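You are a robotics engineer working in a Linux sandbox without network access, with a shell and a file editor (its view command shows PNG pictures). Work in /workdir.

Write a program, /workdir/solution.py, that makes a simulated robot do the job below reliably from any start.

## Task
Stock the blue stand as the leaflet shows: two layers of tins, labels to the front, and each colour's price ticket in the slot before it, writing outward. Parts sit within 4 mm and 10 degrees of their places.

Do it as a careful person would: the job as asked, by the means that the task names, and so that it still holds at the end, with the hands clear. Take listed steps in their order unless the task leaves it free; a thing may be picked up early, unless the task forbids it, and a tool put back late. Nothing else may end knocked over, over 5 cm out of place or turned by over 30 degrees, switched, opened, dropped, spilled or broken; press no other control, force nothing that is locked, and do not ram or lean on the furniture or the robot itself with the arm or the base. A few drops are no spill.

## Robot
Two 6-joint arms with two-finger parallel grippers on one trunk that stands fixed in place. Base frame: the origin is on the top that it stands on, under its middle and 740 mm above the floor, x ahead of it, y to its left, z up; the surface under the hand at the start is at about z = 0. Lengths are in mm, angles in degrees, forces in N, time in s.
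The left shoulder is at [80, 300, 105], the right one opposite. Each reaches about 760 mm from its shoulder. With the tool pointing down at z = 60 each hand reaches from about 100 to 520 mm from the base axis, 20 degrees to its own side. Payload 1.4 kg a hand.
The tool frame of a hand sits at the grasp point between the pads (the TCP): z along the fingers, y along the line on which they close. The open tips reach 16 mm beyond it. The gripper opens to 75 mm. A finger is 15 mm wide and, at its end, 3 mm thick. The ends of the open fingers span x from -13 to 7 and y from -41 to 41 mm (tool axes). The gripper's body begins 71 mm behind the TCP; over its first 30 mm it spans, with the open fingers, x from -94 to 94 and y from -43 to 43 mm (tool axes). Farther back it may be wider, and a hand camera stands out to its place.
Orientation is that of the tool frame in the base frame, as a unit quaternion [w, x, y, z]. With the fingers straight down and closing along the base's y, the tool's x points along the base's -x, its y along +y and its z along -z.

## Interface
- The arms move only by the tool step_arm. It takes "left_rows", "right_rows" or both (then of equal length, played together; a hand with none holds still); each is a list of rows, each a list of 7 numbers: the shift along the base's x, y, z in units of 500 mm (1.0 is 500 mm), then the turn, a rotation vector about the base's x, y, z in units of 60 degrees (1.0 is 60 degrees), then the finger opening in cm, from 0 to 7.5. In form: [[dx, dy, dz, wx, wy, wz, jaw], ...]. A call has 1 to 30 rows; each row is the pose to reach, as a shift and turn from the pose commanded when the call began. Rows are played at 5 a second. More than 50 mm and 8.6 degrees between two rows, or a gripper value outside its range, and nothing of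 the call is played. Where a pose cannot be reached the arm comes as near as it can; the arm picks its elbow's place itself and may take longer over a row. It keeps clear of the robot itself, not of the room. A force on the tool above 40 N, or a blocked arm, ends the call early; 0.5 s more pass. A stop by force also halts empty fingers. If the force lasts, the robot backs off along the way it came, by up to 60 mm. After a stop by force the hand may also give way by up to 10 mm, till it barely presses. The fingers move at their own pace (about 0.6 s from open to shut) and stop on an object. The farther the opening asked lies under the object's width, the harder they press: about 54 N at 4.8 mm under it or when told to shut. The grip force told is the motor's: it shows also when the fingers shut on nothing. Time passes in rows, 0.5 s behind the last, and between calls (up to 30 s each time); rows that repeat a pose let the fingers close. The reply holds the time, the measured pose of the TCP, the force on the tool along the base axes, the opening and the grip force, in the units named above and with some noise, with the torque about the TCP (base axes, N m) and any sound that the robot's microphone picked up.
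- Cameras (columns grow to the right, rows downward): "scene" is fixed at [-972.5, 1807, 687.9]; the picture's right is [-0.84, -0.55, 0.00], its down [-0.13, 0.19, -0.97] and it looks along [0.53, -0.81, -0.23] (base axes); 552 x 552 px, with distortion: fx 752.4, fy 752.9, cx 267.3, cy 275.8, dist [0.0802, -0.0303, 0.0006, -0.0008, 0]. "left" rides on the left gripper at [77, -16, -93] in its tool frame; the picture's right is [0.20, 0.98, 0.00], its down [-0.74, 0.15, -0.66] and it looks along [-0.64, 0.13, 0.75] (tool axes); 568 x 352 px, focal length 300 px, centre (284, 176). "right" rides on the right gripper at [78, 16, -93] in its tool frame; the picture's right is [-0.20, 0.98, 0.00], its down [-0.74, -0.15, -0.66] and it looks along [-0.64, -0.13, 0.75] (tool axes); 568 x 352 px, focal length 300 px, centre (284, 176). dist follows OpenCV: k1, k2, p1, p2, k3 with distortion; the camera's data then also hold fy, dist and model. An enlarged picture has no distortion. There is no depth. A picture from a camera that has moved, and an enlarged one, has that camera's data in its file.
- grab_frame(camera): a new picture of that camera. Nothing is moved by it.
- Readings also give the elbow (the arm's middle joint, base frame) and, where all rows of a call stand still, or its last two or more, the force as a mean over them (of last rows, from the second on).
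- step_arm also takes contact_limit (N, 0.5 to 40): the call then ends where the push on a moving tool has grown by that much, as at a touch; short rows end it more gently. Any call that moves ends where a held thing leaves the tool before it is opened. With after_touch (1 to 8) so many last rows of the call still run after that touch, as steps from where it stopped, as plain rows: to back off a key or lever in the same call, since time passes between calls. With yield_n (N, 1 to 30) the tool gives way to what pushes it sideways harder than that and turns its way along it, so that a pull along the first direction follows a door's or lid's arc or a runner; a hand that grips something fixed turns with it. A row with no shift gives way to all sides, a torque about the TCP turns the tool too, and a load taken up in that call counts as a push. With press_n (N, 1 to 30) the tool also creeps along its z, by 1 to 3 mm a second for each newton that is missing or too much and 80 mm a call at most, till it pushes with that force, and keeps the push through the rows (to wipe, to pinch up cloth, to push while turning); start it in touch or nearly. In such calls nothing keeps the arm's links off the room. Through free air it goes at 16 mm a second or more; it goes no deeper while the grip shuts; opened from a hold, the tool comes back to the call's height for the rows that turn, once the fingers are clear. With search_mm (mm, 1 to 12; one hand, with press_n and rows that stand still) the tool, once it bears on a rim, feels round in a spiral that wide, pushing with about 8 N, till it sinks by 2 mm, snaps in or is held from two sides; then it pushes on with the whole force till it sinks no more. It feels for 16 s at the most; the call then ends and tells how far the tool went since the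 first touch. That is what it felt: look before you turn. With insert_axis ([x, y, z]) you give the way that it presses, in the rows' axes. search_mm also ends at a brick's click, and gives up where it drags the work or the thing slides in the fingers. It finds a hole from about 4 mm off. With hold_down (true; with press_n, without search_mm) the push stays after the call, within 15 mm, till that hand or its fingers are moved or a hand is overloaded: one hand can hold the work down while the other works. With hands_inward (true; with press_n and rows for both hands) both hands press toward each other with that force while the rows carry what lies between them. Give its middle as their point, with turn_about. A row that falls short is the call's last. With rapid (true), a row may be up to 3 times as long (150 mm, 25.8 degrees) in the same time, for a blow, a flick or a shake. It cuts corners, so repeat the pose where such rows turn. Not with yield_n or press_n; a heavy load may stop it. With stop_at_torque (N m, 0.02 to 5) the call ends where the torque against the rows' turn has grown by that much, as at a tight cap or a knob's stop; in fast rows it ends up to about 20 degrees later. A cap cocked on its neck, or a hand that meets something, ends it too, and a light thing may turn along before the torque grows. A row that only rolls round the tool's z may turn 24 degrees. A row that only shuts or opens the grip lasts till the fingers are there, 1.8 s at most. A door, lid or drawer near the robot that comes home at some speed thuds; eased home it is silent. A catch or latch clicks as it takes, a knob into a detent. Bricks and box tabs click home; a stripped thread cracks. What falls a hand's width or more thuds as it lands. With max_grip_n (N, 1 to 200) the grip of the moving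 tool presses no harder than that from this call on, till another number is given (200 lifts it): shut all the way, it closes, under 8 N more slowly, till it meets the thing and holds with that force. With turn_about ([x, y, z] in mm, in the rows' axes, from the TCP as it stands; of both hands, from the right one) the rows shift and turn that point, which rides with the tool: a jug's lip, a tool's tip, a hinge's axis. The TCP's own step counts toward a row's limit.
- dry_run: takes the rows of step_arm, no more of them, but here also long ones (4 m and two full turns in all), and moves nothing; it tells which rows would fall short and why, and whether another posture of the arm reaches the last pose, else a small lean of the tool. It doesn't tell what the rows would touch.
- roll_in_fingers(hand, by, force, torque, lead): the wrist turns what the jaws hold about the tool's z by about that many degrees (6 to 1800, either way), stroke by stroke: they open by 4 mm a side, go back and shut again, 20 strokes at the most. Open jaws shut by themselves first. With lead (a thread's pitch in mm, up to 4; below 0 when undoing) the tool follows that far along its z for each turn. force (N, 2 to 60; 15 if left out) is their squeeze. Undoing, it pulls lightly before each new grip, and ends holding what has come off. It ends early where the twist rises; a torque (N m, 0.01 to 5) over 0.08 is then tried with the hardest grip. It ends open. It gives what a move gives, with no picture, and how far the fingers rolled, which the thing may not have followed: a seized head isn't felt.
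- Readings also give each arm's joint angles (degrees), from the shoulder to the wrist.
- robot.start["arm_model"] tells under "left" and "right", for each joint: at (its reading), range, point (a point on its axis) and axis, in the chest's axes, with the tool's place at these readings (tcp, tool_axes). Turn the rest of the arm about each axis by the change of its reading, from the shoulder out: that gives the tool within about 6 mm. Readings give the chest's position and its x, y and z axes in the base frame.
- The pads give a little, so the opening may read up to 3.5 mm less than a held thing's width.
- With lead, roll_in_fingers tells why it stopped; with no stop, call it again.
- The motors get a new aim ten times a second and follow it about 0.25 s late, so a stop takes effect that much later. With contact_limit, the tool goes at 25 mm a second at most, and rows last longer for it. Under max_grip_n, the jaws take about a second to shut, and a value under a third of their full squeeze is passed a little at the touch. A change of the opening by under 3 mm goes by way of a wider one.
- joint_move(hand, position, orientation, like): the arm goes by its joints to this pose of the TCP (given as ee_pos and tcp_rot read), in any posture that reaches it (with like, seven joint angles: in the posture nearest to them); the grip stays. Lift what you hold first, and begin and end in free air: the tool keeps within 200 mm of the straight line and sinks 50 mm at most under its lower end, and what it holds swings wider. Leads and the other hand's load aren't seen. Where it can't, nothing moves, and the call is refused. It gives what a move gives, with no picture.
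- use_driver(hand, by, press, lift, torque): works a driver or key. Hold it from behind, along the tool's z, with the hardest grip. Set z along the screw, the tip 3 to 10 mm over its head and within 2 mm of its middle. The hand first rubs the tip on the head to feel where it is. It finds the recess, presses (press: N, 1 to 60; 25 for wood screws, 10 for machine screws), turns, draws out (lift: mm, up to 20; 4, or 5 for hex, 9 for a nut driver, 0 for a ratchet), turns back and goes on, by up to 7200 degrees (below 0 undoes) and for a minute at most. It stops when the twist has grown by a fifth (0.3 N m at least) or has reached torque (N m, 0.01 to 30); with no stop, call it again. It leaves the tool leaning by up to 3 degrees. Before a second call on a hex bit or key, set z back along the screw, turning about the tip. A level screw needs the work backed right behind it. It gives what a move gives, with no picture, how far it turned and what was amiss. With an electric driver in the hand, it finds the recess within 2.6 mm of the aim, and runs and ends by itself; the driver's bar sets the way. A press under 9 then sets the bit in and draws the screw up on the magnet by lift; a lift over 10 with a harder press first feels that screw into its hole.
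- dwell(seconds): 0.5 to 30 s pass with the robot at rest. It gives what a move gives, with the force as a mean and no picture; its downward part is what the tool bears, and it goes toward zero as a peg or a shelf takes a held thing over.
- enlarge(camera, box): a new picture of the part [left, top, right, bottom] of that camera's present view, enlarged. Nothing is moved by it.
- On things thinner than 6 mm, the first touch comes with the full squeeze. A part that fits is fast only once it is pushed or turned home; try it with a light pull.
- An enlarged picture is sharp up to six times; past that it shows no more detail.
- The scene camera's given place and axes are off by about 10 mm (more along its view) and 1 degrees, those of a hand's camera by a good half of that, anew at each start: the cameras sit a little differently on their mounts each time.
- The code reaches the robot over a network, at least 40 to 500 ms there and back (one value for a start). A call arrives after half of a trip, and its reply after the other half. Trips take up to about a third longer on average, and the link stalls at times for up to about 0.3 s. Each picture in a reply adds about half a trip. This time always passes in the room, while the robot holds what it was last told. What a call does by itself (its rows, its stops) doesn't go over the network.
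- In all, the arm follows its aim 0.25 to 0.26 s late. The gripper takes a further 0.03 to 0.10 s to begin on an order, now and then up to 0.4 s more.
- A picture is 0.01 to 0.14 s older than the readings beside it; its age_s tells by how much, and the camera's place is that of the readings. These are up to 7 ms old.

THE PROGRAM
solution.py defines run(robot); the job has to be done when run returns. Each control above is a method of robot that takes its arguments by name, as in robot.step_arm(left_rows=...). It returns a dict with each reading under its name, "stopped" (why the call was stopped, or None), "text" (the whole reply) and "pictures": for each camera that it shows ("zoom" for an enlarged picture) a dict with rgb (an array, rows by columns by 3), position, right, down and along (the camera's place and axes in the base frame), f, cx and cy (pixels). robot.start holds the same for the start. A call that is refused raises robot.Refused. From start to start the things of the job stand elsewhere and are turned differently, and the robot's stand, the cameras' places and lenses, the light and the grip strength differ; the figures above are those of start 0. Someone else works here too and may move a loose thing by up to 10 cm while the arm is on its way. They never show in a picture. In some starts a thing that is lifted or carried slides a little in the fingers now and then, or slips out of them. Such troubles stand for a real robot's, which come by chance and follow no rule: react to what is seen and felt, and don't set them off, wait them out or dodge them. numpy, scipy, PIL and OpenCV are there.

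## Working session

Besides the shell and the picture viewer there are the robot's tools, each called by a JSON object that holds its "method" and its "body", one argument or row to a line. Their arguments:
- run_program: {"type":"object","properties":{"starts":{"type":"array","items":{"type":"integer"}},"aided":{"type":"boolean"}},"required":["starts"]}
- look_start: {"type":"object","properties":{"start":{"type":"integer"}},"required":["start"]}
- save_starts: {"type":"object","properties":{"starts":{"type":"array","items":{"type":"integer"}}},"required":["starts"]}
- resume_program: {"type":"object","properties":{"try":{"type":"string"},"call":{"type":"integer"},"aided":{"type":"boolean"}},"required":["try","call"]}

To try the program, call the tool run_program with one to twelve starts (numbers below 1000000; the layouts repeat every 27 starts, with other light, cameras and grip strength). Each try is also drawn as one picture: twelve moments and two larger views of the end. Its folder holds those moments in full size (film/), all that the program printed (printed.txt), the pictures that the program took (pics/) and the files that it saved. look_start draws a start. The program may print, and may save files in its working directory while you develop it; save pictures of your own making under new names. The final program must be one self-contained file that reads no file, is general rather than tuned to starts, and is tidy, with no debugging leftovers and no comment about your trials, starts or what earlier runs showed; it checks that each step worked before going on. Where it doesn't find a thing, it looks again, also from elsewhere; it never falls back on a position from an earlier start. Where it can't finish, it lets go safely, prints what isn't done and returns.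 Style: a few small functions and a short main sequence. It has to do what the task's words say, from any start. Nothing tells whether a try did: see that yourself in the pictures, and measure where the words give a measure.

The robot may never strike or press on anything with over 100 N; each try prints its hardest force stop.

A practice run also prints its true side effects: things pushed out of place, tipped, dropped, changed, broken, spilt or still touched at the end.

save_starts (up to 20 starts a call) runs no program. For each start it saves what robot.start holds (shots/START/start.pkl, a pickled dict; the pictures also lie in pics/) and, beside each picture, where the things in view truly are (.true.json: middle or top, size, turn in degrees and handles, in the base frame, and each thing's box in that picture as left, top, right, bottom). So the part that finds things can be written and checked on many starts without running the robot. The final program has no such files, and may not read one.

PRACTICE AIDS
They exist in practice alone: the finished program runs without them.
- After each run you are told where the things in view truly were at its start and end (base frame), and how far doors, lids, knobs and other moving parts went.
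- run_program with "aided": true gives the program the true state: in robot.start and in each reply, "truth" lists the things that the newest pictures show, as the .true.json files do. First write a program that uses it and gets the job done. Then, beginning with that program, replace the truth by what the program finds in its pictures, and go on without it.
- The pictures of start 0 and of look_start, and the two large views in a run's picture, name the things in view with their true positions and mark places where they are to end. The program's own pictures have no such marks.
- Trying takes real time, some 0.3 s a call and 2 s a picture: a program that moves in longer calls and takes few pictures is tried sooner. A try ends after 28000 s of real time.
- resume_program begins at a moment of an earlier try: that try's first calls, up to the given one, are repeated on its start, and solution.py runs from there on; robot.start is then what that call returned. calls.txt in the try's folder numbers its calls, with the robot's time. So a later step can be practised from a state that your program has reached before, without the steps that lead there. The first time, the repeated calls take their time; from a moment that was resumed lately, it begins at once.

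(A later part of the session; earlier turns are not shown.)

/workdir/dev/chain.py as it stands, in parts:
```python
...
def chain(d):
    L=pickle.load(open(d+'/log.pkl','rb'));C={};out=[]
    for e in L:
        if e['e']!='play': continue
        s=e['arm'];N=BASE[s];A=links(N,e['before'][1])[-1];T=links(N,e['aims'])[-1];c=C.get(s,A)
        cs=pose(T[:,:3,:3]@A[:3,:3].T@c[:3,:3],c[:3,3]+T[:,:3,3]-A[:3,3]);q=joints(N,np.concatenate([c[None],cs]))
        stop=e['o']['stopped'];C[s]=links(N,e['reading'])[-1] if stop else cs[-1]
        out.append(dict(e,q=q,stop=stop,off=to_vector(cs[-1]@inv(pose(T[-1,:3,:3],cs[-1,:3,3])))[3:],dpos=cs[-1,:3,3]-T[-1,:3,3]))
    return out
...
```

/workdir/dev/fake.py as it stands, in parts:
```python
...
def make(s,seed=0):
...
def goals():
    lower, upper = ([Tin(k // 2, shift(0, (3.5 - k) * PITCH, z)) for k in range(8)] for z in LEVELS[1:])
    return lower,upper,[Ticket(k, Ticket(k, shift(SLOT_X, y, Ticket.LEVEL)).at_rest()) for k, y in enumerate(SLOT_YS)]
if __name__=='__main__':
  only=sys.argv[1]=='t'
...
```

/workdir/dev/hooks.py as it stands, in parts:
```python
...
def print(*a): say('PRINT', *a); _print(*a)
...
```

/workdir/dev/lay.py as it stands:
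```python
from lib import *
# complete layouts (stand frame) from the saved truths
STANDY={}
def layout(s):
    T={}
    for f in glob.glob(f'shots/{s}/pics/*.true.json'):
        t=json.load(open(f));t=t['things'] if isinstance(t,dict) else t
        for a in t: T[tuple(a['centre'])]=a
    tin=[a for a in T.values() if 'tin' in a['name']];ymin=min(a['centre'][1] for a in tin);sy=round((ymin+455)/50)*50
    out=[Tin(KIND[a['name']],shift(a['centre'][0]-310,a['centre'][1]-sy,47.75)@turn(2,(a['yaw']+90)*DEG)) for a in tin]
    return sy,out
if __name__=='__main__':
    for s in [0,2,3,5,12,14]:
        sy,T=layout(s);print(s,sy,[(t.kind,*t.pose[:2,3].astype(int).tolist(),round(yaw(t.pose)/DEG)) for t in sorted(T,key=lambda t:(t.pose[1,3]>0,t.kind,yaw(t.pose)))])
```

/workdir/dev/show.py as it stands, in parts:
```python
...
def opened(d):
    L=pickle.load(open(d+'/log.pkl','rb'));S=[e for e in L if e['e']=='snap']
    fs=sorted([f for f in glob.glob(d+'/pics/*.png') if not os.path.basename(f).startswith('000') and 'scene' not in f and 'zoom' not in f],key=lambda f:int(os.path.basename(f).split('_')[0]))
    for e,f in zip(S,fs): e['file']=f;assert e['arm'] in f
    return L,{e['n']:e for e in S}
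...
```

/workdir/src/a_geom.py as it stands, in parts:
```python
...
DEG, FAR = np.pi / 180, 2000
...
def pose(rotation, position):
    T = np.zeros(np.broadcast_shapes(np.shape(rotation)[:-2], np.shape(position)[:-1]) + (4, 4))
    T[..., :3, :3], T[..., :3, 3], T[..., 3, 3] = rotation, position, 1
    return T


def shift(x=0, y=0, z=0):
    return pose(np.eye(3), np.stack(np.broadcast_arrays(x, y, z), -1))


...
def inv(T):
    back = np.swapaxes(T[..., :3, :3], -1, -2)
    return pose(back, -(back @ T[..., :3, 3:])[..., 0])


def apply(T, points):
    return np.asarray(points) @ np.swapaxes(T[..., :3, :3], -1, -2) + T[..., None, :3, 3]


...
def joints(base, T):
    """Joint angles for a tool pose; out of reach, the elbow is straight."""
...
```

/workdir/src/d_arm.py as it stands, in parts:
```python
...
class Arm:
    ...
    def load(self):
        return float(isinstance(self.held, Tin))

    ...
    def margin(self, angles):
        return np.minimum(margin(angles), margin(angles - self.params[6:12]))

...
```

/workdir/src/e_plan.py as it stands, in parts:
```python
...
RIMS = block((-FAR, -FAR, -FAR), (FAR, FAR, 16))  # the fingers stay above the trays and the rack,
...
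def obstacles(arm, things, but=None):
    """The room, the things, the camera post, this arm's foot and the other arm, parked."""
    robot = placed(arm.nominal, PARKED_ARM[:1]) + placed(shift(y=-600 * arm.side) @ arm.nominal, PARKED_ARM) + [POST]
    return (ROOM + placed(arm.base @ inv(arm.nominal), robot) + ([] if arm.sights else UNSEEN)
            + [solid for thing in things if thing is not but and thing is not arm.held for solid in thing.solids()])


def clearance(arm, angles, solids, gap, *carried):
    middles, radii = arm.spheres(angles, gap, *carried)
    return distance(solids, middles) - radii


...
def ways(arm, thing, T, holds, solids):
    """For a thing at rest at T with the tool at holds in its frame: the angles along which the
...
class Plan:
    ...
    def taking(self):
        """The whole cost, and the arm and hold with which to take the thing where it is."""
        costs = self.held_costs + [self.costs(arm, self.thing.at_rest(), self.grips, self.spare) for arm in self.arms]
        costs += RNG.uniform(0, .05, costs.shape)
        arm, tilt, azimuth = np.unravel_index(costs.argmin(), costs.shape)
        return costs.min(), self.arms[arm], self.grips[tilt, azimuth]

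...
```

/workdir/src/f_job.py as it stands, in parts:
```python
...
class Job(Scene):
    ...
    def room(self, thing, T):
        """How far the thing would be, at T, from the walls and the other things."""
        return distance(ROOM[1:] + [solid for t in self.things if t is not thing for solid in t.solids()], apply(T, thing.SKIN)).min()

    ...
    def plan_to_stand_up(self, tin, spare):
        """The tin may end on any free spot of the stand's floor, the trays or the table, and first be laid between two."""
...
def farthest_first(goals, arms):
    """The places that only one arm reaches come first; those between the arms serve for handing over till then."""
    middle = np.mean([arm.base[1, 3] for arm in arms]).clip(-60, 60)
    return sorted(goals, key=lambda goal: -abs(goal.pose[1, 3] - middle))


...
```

```bash
cd /workdir; export OMP_NUM_THREADS=1 PYTHONPATH=$PYTHONPATH:dev; cat > dev/state.py <<'E'
# the state of a logged run at a call, for the planner
from fake import *
def restore(d,n):
    s=int(d.rstrip('/').split('start')[-1]);job,st,sy=make(s%27);L=pickle.load(open(d+'/log.pkl','rb'));S=[e for e in L if e['e']=='snap']
    e=[e for e in S if e['n']>n][0];job.things=[globals()[c](k,T) for c,k,T in e['things']]
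    for arm in job.arms: arm.params=[e for e in S if e['arm']==arm.name and e['n']<=n][-1]['params']
    G=goals();job.stages=[farthest_first(G[0],job.arms)]+[farthest_first(G[1],job.arms)]*any(t.pose[2,3]>140 for t in job.things)
    first=[e for e in S if len([1 for c,k,T in e['things'] if c=='Tin'])==16][0]
    job.vacated=[T for c,k,T in first['things'] if c=='Tin' and not any(t.near(T,20) for t in job.things)]
    return job
def why(job,t,spare=0):
    np.set_printoptions(precision=1,suppress=True,linewidth=220)
    p=job.plan_to_stand_up(t,spare);print(t,t.pose[:3,3],t.pose[:3,2].round(2),'cost',p.taking()[0]);T=t.pose
    print('held',np.isfinite(p.held_costs).sum(2))
    for arm in job.arms:
        solids=obstacles(arm,job.things,t);holds=p.grips;tools=T@holds
        near=arm.margin(joints(arm.base,shift(z=np.array([-3,9]))@tools[...,None,:,:])).min(-1);able=(near>0)&(abs(tools[...,2,1])<t.SKEW)&(tools[...,2,2]<.3)
        print(arm.name,'reach',able.sum(1))
        if not able.any(): continue
        empty,laden=ways(arm,t,T,holds[able],solids);room=clearance(arm,empty[:,[0,2,3]],solids+[RIMS],t.OPENING).min(2)
        lr=clearance(arm,laden[:,1:],solids,t.WIDTH,apply(inv(holds[able]),t.SKIN)[:,None]);a=lr[...,:-len(t.SKIN)].min(2);b=lr[...,-len(t.SKIN):].min(2)+12
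        m=arm.margin(np.concatenate([empty,laden],1)).min(1);h=p.held_costs[job.arms.index(arm)][able];worst=np.c_[room,a,b,2*m].min(1)
        for k in np.argsort(-worst)[:6]: print('  ',np.argwhere(able)[k],tools[able][k][:3,2].round(1),'empty',room[k],'hand',a[k],'tin',b[k],'m %.1f'%m[k],'h %.1f'%h[k])
if __name__=='__main__':
    job=restore(sys.argv[1],int(sys.argv[2]))
    for t in job.things:
        if t.fallen: why(job,t)
E
python3 dev/state.py runs/020_start195 226; python3 dev/state.py runs/020_start200 319;  python3 dev/state.py runs/020_start202 163; python3 dev/state.py runs/020_start202 112
```

```text
yellow tin at y 490, z 28 [129.6 490.9  28.3] [1.  0.1 0. ] cost inf
held [[36 36 36 36 36 36 36 36 36 36 36 36 36 36 36 36 36 36 36 36 36  0  0]
 [36 36 36 36 36 36 36 36 36 36 36 36 36 36 36 36 36 36 36 36 36 36 36]]
left reach [0 0 0 0 0 0 0 0 0 0 0 0 2 2 2 2 0 0 0 0 0 0 0]
   [15 11] [ 0.6  0.1 -0.8] empty [-15.2 -12.1   2.7] hand [-4.3 -2.7  0.4  7. ] tin [17.5 17.7 17.7 17.7] m 34.7 h 28.3
   [14 11] [ 0.5  0.1 -0.9] empty [-18.8 -13.2   1.4] hand [-7.9 -3.4  2.1  6.1] tin [17.5 17.7 17.7 17.7] m 38.6 h 27.7
   [13 11] [ 0.2  0.1 -1. ] empty [-23.  -15.3  -1.5] hand [-12.1  -8.5  -0.1   4.8] tin [17.5 17.7 17.7 17.7] m 19.1 h 27.2
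   [12 11] [ 0.   0.1 -1. ] empty [-27.1 -18.3  -5.1] hand [-16.2 -16.2  -2.3   4.1] tin [17.5 17.7 17.7 18. ] m 6.1 h 26.8
   [15 10] [ 0.7 -0.  -0.8] empty [-29.5 -24.8 -10.8] hand [-20.9 -14.   -9.4   1.4] tin [17.5 17.7 17.7 17.7] m 34.7 h 28.3
   [14 10] [ 0.5 -0.  -0.9] empty [-33.5 -24.6 -10.9] hand [-26.  -17.   -6.1   3.5] tin [17.5 17.7 17.7 17.7] m 38.6 h 27.7
right reach [0 0 0 0 0 0 0 0 0 0 0 0 0 0 0 0 0 0 0 0 0 0 0]
red tin at y 22, z 104 [ 28.1  22.8 104.7] [-0.4  0.8 -0.4] cost inf
held [[ 0 36 36 36 36 36 36 36 36 36 36  0  0  0  0  0  0  0  0  0  0  0  0]
 [36 36 36 36 36 36 36 36 36 36 36  0  0  0  0  0 36  0  0  0  0  0  0]]
left reach [2 2 0 0 0 0 0 0 0 0 0 0 0 0 0 0 2 2 2 2 2 0 0]
   [17 28] [ 0.4 -0.7 -0.6] empty [ 1.6 13.  36. ] hand [ 7.3 13.  44.  79. ] tin [19.7 27.5 41.3 74. ] m 41.9 h inf
   [16 28] [ 0.5 -0.8 -0.4] empty [ 0.9 11.9 36.8] hand [ 8.3 11.9 13.8 48.8] tin [19.7 27.5 41.3 74. ] m 27.8 h inf
   [18 28] [ 0.4 -0.5 -0.8] empty [-0.1 24.6 41.7] hand [ 6.1 22.7 57.7 92.2] tin [19.7 27.5 41.3 74. ] m 36.5 h inf
   [20 29] [ 0.  -0.2 -1. ] empty [-0.5 35.  51.4] hand [ 4.9 31.7 65.  99.7] tin [19.7 27.9 37.5 69. ] m 2.8 h inf
   [19 29] [ 0.1 -0.4 -0.9] empty [-1.5 32.9 47.4] hand [ 4.4 29.2 60.7 95.6] tin [19.7 27.5 41.3 74. ] m 6.7 h inf
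   [16 29] [ 0.3 -0.8 -0.4] empty [-1.5  8.4 25.5] hand [ 6.8  8.4 16.7 51.7] tin [19.7 27.5 41.3 74. ] m 30.6 h inf
right reach [0 0 0 0 0 0 0 0 0 0 0 0 0 1 1 2 0 0 0 1 1 2 2]
   [15 11] [-0.2  0.2 -1. ] empty [ 3.7 37.8 52.6] hand [ 9.1 36.4 67.5 98.5] tin [19.7 27.5 42.9 75.4] m 2.8 h inf
   [22 29] [-0.2  0.2 -1. ] empty [ 2.2 38.1 47.7] hand [ 7.5 34.9 66.2 97.3] tin [19.7 27.5 41.8 73.6] m 4.6 h inf
   [21 29] [-0.1  0.  -1. ] empty [ 0.6 34.4 49.1] hand [ 6.  31.5 62.5 95.5] tin [19.7 27.1 42.  74.4] m 2.8 h inf
   [15 10] [-0.   0.3 -1. ] empty [-2.6 35.4 52.3] hand [ 4.5 33.5 66.6 97.9] tin [19.7 27.5 42.2 75.7] m 5.3 h inf
   [13 10] [ 0.2 -0.1 -1. ] empty [-4.  26.5 42.1] hand [ 3.2 24.9 57.2 88.9] tin [19.7 27.4 44.  77. ] m 4.0 h inf
   [22 28] [-0.   0.3 -1. ] empty [-4.1 33.9 50.8] hand [ 3.  32.  66.8 98. ] tin [19.7 27.5 41.3 75. ] m 4.1 h inf
orange tin at y 94, z 44 [12.  94.7 45. ] [ 0.  1. -0.] cost inf
held [[36 36 36 36 36 36 36 36 36 36 36 36 36 36 36 36 36 36 36 36 36 36  0]
 [36 36 36 36 36 36 36 36 36 36 36 36 36 36 36 36 36 36 36 36 36 36 36]]
left reach [2 2 2 0 0 0 0 0 0 0 0 0 0 0 0 0 2 2 2 2 0 0 0]
   [19 18] [ 0. -0. -1.] empty [-1.3  4.8 15.2] hand [ 7.7 14.4 16.3 49.1] tin [31.9 31.9 31.9 43.7] m 3.2 h 27.4
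   [18 18] [ 0.  -0.2 -1. ] empty [-3.6  4.7 15.2] hand [ 7.4 14.2 16.3 47.5] tin [31.9 31.9 31.9 46.3] m 11.4 h 27.4
   [17 18] [ 0.  -0.5 -0.9] empty [-4.1  3.5 15.2] hand [ 6.9 11.3 16.2 48.2] tin [31.9 31.9 31.9 46.3] m 26.4 h 18.2
   [16 18] [ 0.  -0.6 -0.8] empty [-4.5  2.7 15.2] hand [ 2.2 10.1 16.2 49.4] tin [31.9 31.9 31.9 46.3] m 38.4 h 14.5
   [19 19] [-0.1  0.  -1. ] empty [-9.7  1.4 15.8] hand [-1.9 12.1 18.8 45.5] tin [31.9 32.9 33.9 41.6] m 3.0 h 27.4
   [ 0 18] [ 0.  -0.6 -0.8] empty [-10.5   1.4  15.2] hand [ 0.5  9.7 15.1 40.4] tin [31.9 31.9 31.9 46.3] m 39.4 h 12.5
right reach [0 0 0 0 0 0 0 0 0 0 0 0 2 2 2 2 0 0 0 0 0 0 0]
   [12  0] [ 0. -0. -1.] empty [-1.3  4.7 16.3] hand [ 7.2 14.2 17.1 49.1] tin [31.9 31.9 33.2 43.9] m 3.1 h 27.0
   [14  0] [ 0.   0.5 -0.9] empty [-3.   3.7 15.2] hand [ 8.  11.4 16.5 48.2] tin [31.9 31.9 31.9 46.3] m 25.6 h 27.9
   [13  0] [ 0.   0.2 -1. ] empty [-3.   4.9 15.2] hand [ 7.9 14.5 16.4 47.5] tin [31.9 31.9 31.9 46.3] m 10.3 h 27.4
   [15  0] [ 0.   0.6 -0.8] empty [-3.2  3.7 15.2] hand [ 2.7 11.3 16.6 49.4] tin [31.9 31.9 31.9 46.3] m 37.8 h 28.4
   [12  1] [-0.1  0.  -1. ] empty [-9.7  1.4 15.9] hand [-2.2 12.  19.6 45.5] tin [31.9 33.  35.8 41.8] m 2.6 h 27.0
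   [14  1] [-0.1  0.5 -0.9] empty [-11.2   0.6  12. ] hand [-0.3  5.8 16.6 43.2] tin [31.9 31.9 31.9 46.3] m 15.3 h 27.9
orange tin at y 150, z 42 [ 13.7 150.6  42. ] [-0.1  1.   0.1] cost 23.246576224784913
held [[36 36 36 36 36 36 36 36 36 36 36 36 36 36 36 36 36 36 36 36 36 36  0]
 [36 36 36 36 36 36 36 36 36 36 36 36 36 36 36 36 36 36 36 36 36 36 36]]
left reach [2 2 2 0 0 0 0 0 0 0 0 0 0 0 0 0 2 2 2 2 2 0 0]
   [18 18] [ 0.2 -0.2 -1. ] empty [ 1.6  3.9 22.8] hand [12.1 14.7 14.7 47.7] tin [25.3 25.3 28.7 43.4] m 17.2 h 27.4
   [17 18] [ 0.2 -0.4 -0.9] empty [ 0.8  5.  22.8] hand [ 1.5 15.8 16.4 48.6] tin [25.3 25.3 28.7 43.4] m 30.4 h 18.2
   [19 18] [ 0.1  0.1 -1. ] empty [-2.5  2.8 22.8] hand [ 5.5 12.7 13.7 48.2] tin [25.3 25.3 28.7 45.9] m 6.4 h 27.4
   [17 19] [ 0.  -0.4 -0.9] empty [-4.3  3.  12. ] hand [ 4.2 11.3 15.4 43.5] tin [25.3 25.3 28.7 43.4] m 22.1 h 18.2
   [18 19] [-0.  -0.2 -1. ] empty [-6.4  1.9 12. ] hand [ 2.   9.7 14.8 42.6] tin [25.3 25.3 28.7 43.4] m 8.8 h 27.4
   [20 18] [ 0.1  0.3 -0.9] empty [-9.3  1.4 27.4] hand [-3.9 10.1 15.6 50.8] tin [25.3 26.3 32.1 43.3] m 4.6 h 28.9
right reach [0 0 0 0 0 0 0 0 0 0 0 0 2 2 2 2 0 0 0 0 0 0 0]
   [12  0] [ 0.1  0.1 -1. ] empty [ 0.3  3.7 22.8] hand [11.1 14.6 14.6 49. ] tin [25.3 25.3 28.7 41.4] m 4.0 h 27.0
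   [13  0] [ 0.1  0.3 -0.9] empty [-2.6  3.  22.8] hand [ 8.2 13.  13.9 47.1] tin [25.3 25.3 28.7 43.4] m 14.8 h 27.4
   [14  0] [ 0.   0.5 -0.9] empty [-5.8  1.9 22.8] hand [ 5.   9.7 13.4 47.6] tin [25.3 25.3 28.7 43.4] m 31.3 h 27.9
   [12  1] [-0.  0. -1.] empty [-8.   2.3 16.2] hand [ 1.  11.9 16.6 45.6] tin [25.3 26.3 27.2 39.7] m 3.1 h 27.0
   [15  0] [ 0.   0.7 -0.7] empty [-8.5  0.1 22.8] hand [-0.8  5.9 13.5 48.5] tin [25.3 25.3 28.7 43.4] m 41.3 h 28.4
   [13  1] [-0.1  0.3 -1. ] empty [-11.3  -1.   12. ] hand [-1.5  8.7 14.4 42.9] tin [25.3 25.3 28.7 42.7] m 6.9 h 27.4
```

```bash
cd /workdir; export OMP_NUM_THREADS=1 PYTHONPATH=$PYTHONPATH:dev; for s in 189 192 194 198 204 207 210 214; do echo == $s; sed -n '/DROP .* ticket/,$p' runs/020_start$s/say.txt | grep -v "not done\|practice\|cpu\|search Tin" | cut -c1-160; python3 - <<E
import pickle,numpy as np
L=pickle.load(open('runs/020_start$s/log.pkl','rb'));S=[e for e in L if e['e']=='snap']
print([(k,T[:3,3].round().tolist(),round(np.degrees(np.arctan2(T[1,0],T[0,0])))) for c,k,T in S[-1]['things'] if c=='Ticket'])
print({(a['name'],tuple(a['centre']),a['yaw'],a.get('tilt')) for e in S[-4:] for a in e['truth'] or [] if 'ticket' in a['name']})
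E
done
```

```text
== 189
1305 613 DROP orange ticket at y -166, z 135 (-97.5 -166.4 135.1 y-0.1 t4.9)
1308 615 PRINT leave: it slipped out of the fingers
1310 617    forget orange ticket at y 82, z 29 30
1337 625 inspect 3 views [[1.2], [0.8], [0.0], [1.2]]
1467 672 search Ticket 20 views [[4, 4, 4, 4], [1, 1, 1, 1]] []
[(2, [-74.0, -54.0, 30.0], -1), (0, [-73.0, 166.0, 31.0], 0), (1, [-74.0, 55.0, 31.0], 0)]
{('price ticket', (236.0, 5.0, 31.0), -90.0, 5), ('price ticket', (236.0, -104.0, 31.0), -90.0, 5), ('price ticket', (236.0, 117.0, 31.0), -90.0, 5)}
== 192
1759 790 DROP green ticket at y -41, z 134 (-143.7 -41.0 134.6 y-16.5 t1.6)
1761 792 PRINT leave: it slipped out of the fingers
1762 793    forget green ticket at y -43, z 29 30
1772 797 inspect 2 views [[1.5], [2.7], [0.8], [0.2], [2.9]]
1780 800 search Ticket 1 views [[4, 4, 4, 4], [1, 1, 1, 1]] []
[(1, [-74.0, 56.0, 30.0], -1), (2, [-71.0, -55.0, 30.0], 0), (3, [-74.0, -167.0, 31.0], 0)]
{('price ticket', (238.0, -5.0, 31.0), -90.0, 0), ('price ticket', (236.0, 106.0, 31.0), -90.0, 5), ('price ticket', (163.0, 3.0, 133.0), -107.0, 0), ('price ticket', (166.0, 9.0, 23.0), -107.0, 0)}
== 194
2187 828 DROP green ticket at y 13, z 147 (-105.7 13.2 147.7 y-11.5 t2.0)
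2190 830 PRINT leave: it slipped out of the fingers
2192 831    forget green ticket at y -56, z 29 30
2217 838 inspect 3 views [[0.8], [0.5], [0.5], [0.3], [1.5]]
2284 857 search Ticket 7 views [[4, 4, 4, 4], [1, 1, 1, 1]] []
[(1, [-73.0, 55.0, 31.0], 0), (3, [-74.0, -168.0, 31.0], 0), (2, [-74.0, -55.0, 31.0], 0)]
{('price ticket', (205.0, 63.0, 23.0), -102.0, 0), ('price ticket', (237.0, 105.0, 31.0), -90.0, 5), ('price ticket', (237.0, -5.0, 31.0), -90.0, 5)}
== 198
1646 670 DROP red ticket at y 112, z 124 (-122.2 112.4 124.3 y-0.2 t0.2)
1649 672 take r Ticket red (-161.5 112.8 28.5 y-1.5 t0.4) tilt 15 False gap 0.0
1649 672 PRINT take: it slipped out of the fingers
1650 673    forget red ticket at y 111, z 29 30
1673 680 inspect 2 views [[1.5], [0.7], [1.8]]
1690 685 search Ticket 1 views [[4, 4, 4, 4], [1, 1, 1, 1]] []
[(2, [-74.0, -56.0, 31.0], 0), (3, [-74.0, -167.0, 31.0], 0), (0, [-73.0, 166.0, 30.0], -1)]
{('price ticket', (236.0, 16.0, 31.0), -90.0, 5), ('price ticket', (236.0, -207.0, 31.0), -90.0, 5), ('price ticket', (150.0, -37.0, 29.0), -90.0, 0), ('price ticket', (187.0, -36.0, 23.0), -89.0, 0)}
== 204
1360 587 DROP red ticket at y 177, z 135 (-101.4 177.6 135.3 y-3.3 t0.9)
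1364 589 PRINT leave: it slipped out of the fingers
1365 590    forget red ticket at y 176, z 29 30
1383 595 inspect 2 views [[0.9], [0.5], [0.4], [0.9], [1.1]]
1585 656 search Ticket 24 views [[4, 4, 4, 4], [1, 0, 1, 1]] []
[(3, [-73.0, -166.0, 31.0], 0), (0, [-73.0, 167.0, 31.0], 0), (2, [-73.0, -56.0, 31.0], 0)]
{('price ticket', (236.0, -205.0, 31.0), -90.0, 5), ('price ticket', (209.0, 27.0, 23.0), -93.0, 0), ('price ticket', (237.0, 17.0, 31.0), -90.0, 5)}
== 207
1560 729 DROP red ticket at y 44, z 140 (-101.8 44.9 140.1 y-1.1 t7.9)
1562 731 PRINT leave: it slipped out of the fingers
1564 732    forget red ticket at y 148, z 29 30
1618 746 inspect 4 views [[0.7], [1.0], [3.0], [0.9]]
1652 759 search Ticket 5 views [[4, 4, 4, 4], [1, 1, 1, 1]] []
[(3, [-74.0, -168.0, 31.0], 0), (0, [-73.0, 166.0, 30.0], 0), (2, [-71.0, -56.0, 31.0], 0)]
{('price ticket', (196.0, -57.0, 12.0), -94.0, 61), ('price ticket', (238.0, -156.0, 31.0), -90.0, 0), ('price ticket', (236.0, 66.0, 31.0), -90.0, 5)}
== 210
1476 700 DROP orange ticket at y 67, z 123 (-106.4 67.5 123.9 y-2.5 t0.5)
1478 702 take r Ticket orange (-144.3 68.9 29.0 y-2.7 t0.2) tilt 15 False gap 0.0
1478 702 PRINT take: it slipped out of the fingers
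1479 703    forget orange ticket at y 68, z 29 30
1516 715 inspect 5 views [[1.4], [1.9], [1.3], [1.5], [0.4], [1.4]]
1702 777 search Ticket 24 views [[4, 4, 4, 4], [1, 0, 1, 1]] []
[(2, [-73.0, -55.0, 30.0], 0), (0, [-73.0, 166.0, 30.0], 0), (3, [-110.0, 73.0, 29.0], 1)]
{('price ticket', (237.0, 7.0, 31.0), -90.0, 5), ('price ticket', (236.0, 116.0, 31.0), -90.0, 5), ('price ticket', (236.0, -105.0, 31.0), -90.0, 5)}
== 214
1369 601 DROP green ticket at y 166, z 74 (-77.3 166.4 74.2 y-0.2 t5.0)
1372 603 PRINT leave: it slipped out of the fingers
1375 605    forget green ticket at y -51, z 29 30
1388 611 inspect 3 views [[1.0], [1.6], [1.6], [0.3]]
1448 633 search Ticket 9 views [[4, 4, 4, 4], [1, 1, 1, 1]] []
[(1, [-73.0, 56.0, 30.0], 0), (2, [-74.0, -56.0, 31.0], 0), (3, [-73.0, -167.0, 31.0], 0)]
{('price ticket', (207.0, 217.0, 22.0), -90.0, 95), ('price ticket', (237.0, 106.0, 31.0), -90.0, 5), ('price ticket', (237.0, -7.0, 31.0), -90.0, 5)}
```

```bash
cd /workdir; export OMP_NUM_THREADS=1 PYTHONPATH=$PYTHONPATH:dev; python3 - <<'E'
from truth import *
np.set_printoptions(precision=1,suppress=True,linewidth=200)
L,S=opened('runs/020_start202')
for e in L:
    if 130<=e['n']<=146:
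        if e['e']=='play': print(e['n'],e['arm'],len(e['aims']),e['tool'][:3,3],e['tool'][:3,2],e['tool'][:3,0],e['o'][e['arm']+'_ft_force'],e['o'][e['arm']+'_finger_gap'], (e['reading']-e['aims'][-1])/DEG)
        if e['e']=='snap': print(e['n'],'snap',[(a['centre'],a['yaw'],a.get('tilt')) for a in e['truth'] if 'meat' in a['name'] and abs(a['centre'][0]-310)<60 and abs(a['centre'][1]+100)<200])
        if e['e']=='settle': print(e['n'],'settle',e['before'])
E
python3 dev/show.py runs/020_start202 dev/a.png 2 1.3 135 137 142 146
```

```text
130 left 4 [-2.1  5.4 51.5] [ 0.1 -0.2 -1. ] [ 0.   1.  -0.2] [-1.5, 4.8, -1.1] 52.9 [ 0.1 -0.1 -0.2  0.4  0.3 -0.1]
131 left 3 [-0.9  4.9 59.3] [ 0.1 -0.2 -1. ] [ 0.   1.  -0.2] [-0.7, 1.5, -2.6] 52.9 [-0.   0.9  0.4  0.1  0.1 -0.3]
132 left 4 [-1.8  5.  51.7] [ 0.2 -0.2 -1. ] [ 0.   1.  -0.2] [1.3, 0.1, 0.3] 52.9 [-0.   0.1 -0.4  0.5  0.2  0.1]
133 left 1 [-1.1  4.9 52.8] [ 0.2 -0.2 -1. ] [ 0.   1.  -0.2] [0.3, 0.1, -0.4] 75.0 [ 0.1 -0.1 -0.1  0.2  0.3 -0. ]
134 left 8 [-11.7  23.3 131.4] [ 0.2 -0.2 -1. ] [ 0.   1.  -0.2] [0.3, -0.5, 0.5] 75.0 [ 0.   0.4 -0.2 -0.2 -0.1  0.5]
135 snap []
136 left 14 [  1.8  49.9 128. ] [ 0.1 -0.5 -0.9] [ 0.   0.9 -0.5] [-4.6, 4.0, -3.1] 75.0 [-0.1 -0.4 -0.2 -0.  -0.  -0.4]
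137 snap []
138 left 11 [ 5.3 10.9 61.3] [ 0.1 -0.5 -0.9] [ 0.1  0.9 -0.5] [-1.9, 0.3, 3.5] 74.8 [-0.3 -1.3 -0.4  0.5  0.4 -0.1]
138 settle [-3.2 -3.2  9. ]
139 left 8 [  7.2  50.5 117.5] [ 0.  -0.5 -0.9] [ 0.   0.9 -0.5] [0.3, -2.0, 0.3] 74.9 [ 0.3  1.1  0.5 -0.9 -0.2  0.1]
140 right 1 [ -12.5 -199.8  494.2] [ 1. -0.  0.] [ 0. -0. -1.] [0.0, -1.0, -0.7] 74.9 [ 0.6  0.2  0.2 -0.1  0.3 -0.1]
141 left 23 [  4.4 390.3 494.8] [ 1. -0.  0.] [ 0.  0. -1.] [0.1, 1.6, 0.1] 74.9 [ 0.1  0.6 -0.4  0.5  0.1  0.2]
142 right 24 [  2.9 -26.1 127. ] [ 0.1  0.2 -1. ] [ 0.  -1.  -0.2] [-3.5, -3.2, -3.2] 74.9 [-0.2  0.  -0.4  0.   0.2  0.1]
143 snap []
144 right 26 [ 41.6  36.2 182.4] [ 0.4  0.7 -0.5] [ 0.9 -0.5 -0. ] [-1.5, -0.4, -0.1] 74.9 [ 0.1  0.2 -0.2 -0.6 -0.2 -0.1]
145 snap []
146 right 23 [ 38.7 -42.3 186.4] [ 0.6  0.6 -0.6] [-0.5 -0.3 -0.8] [1.7, 0.6, 1.3] 74.9 [ 0.3 -0.1  0.1 -0.2  0.2 -0. ]
```

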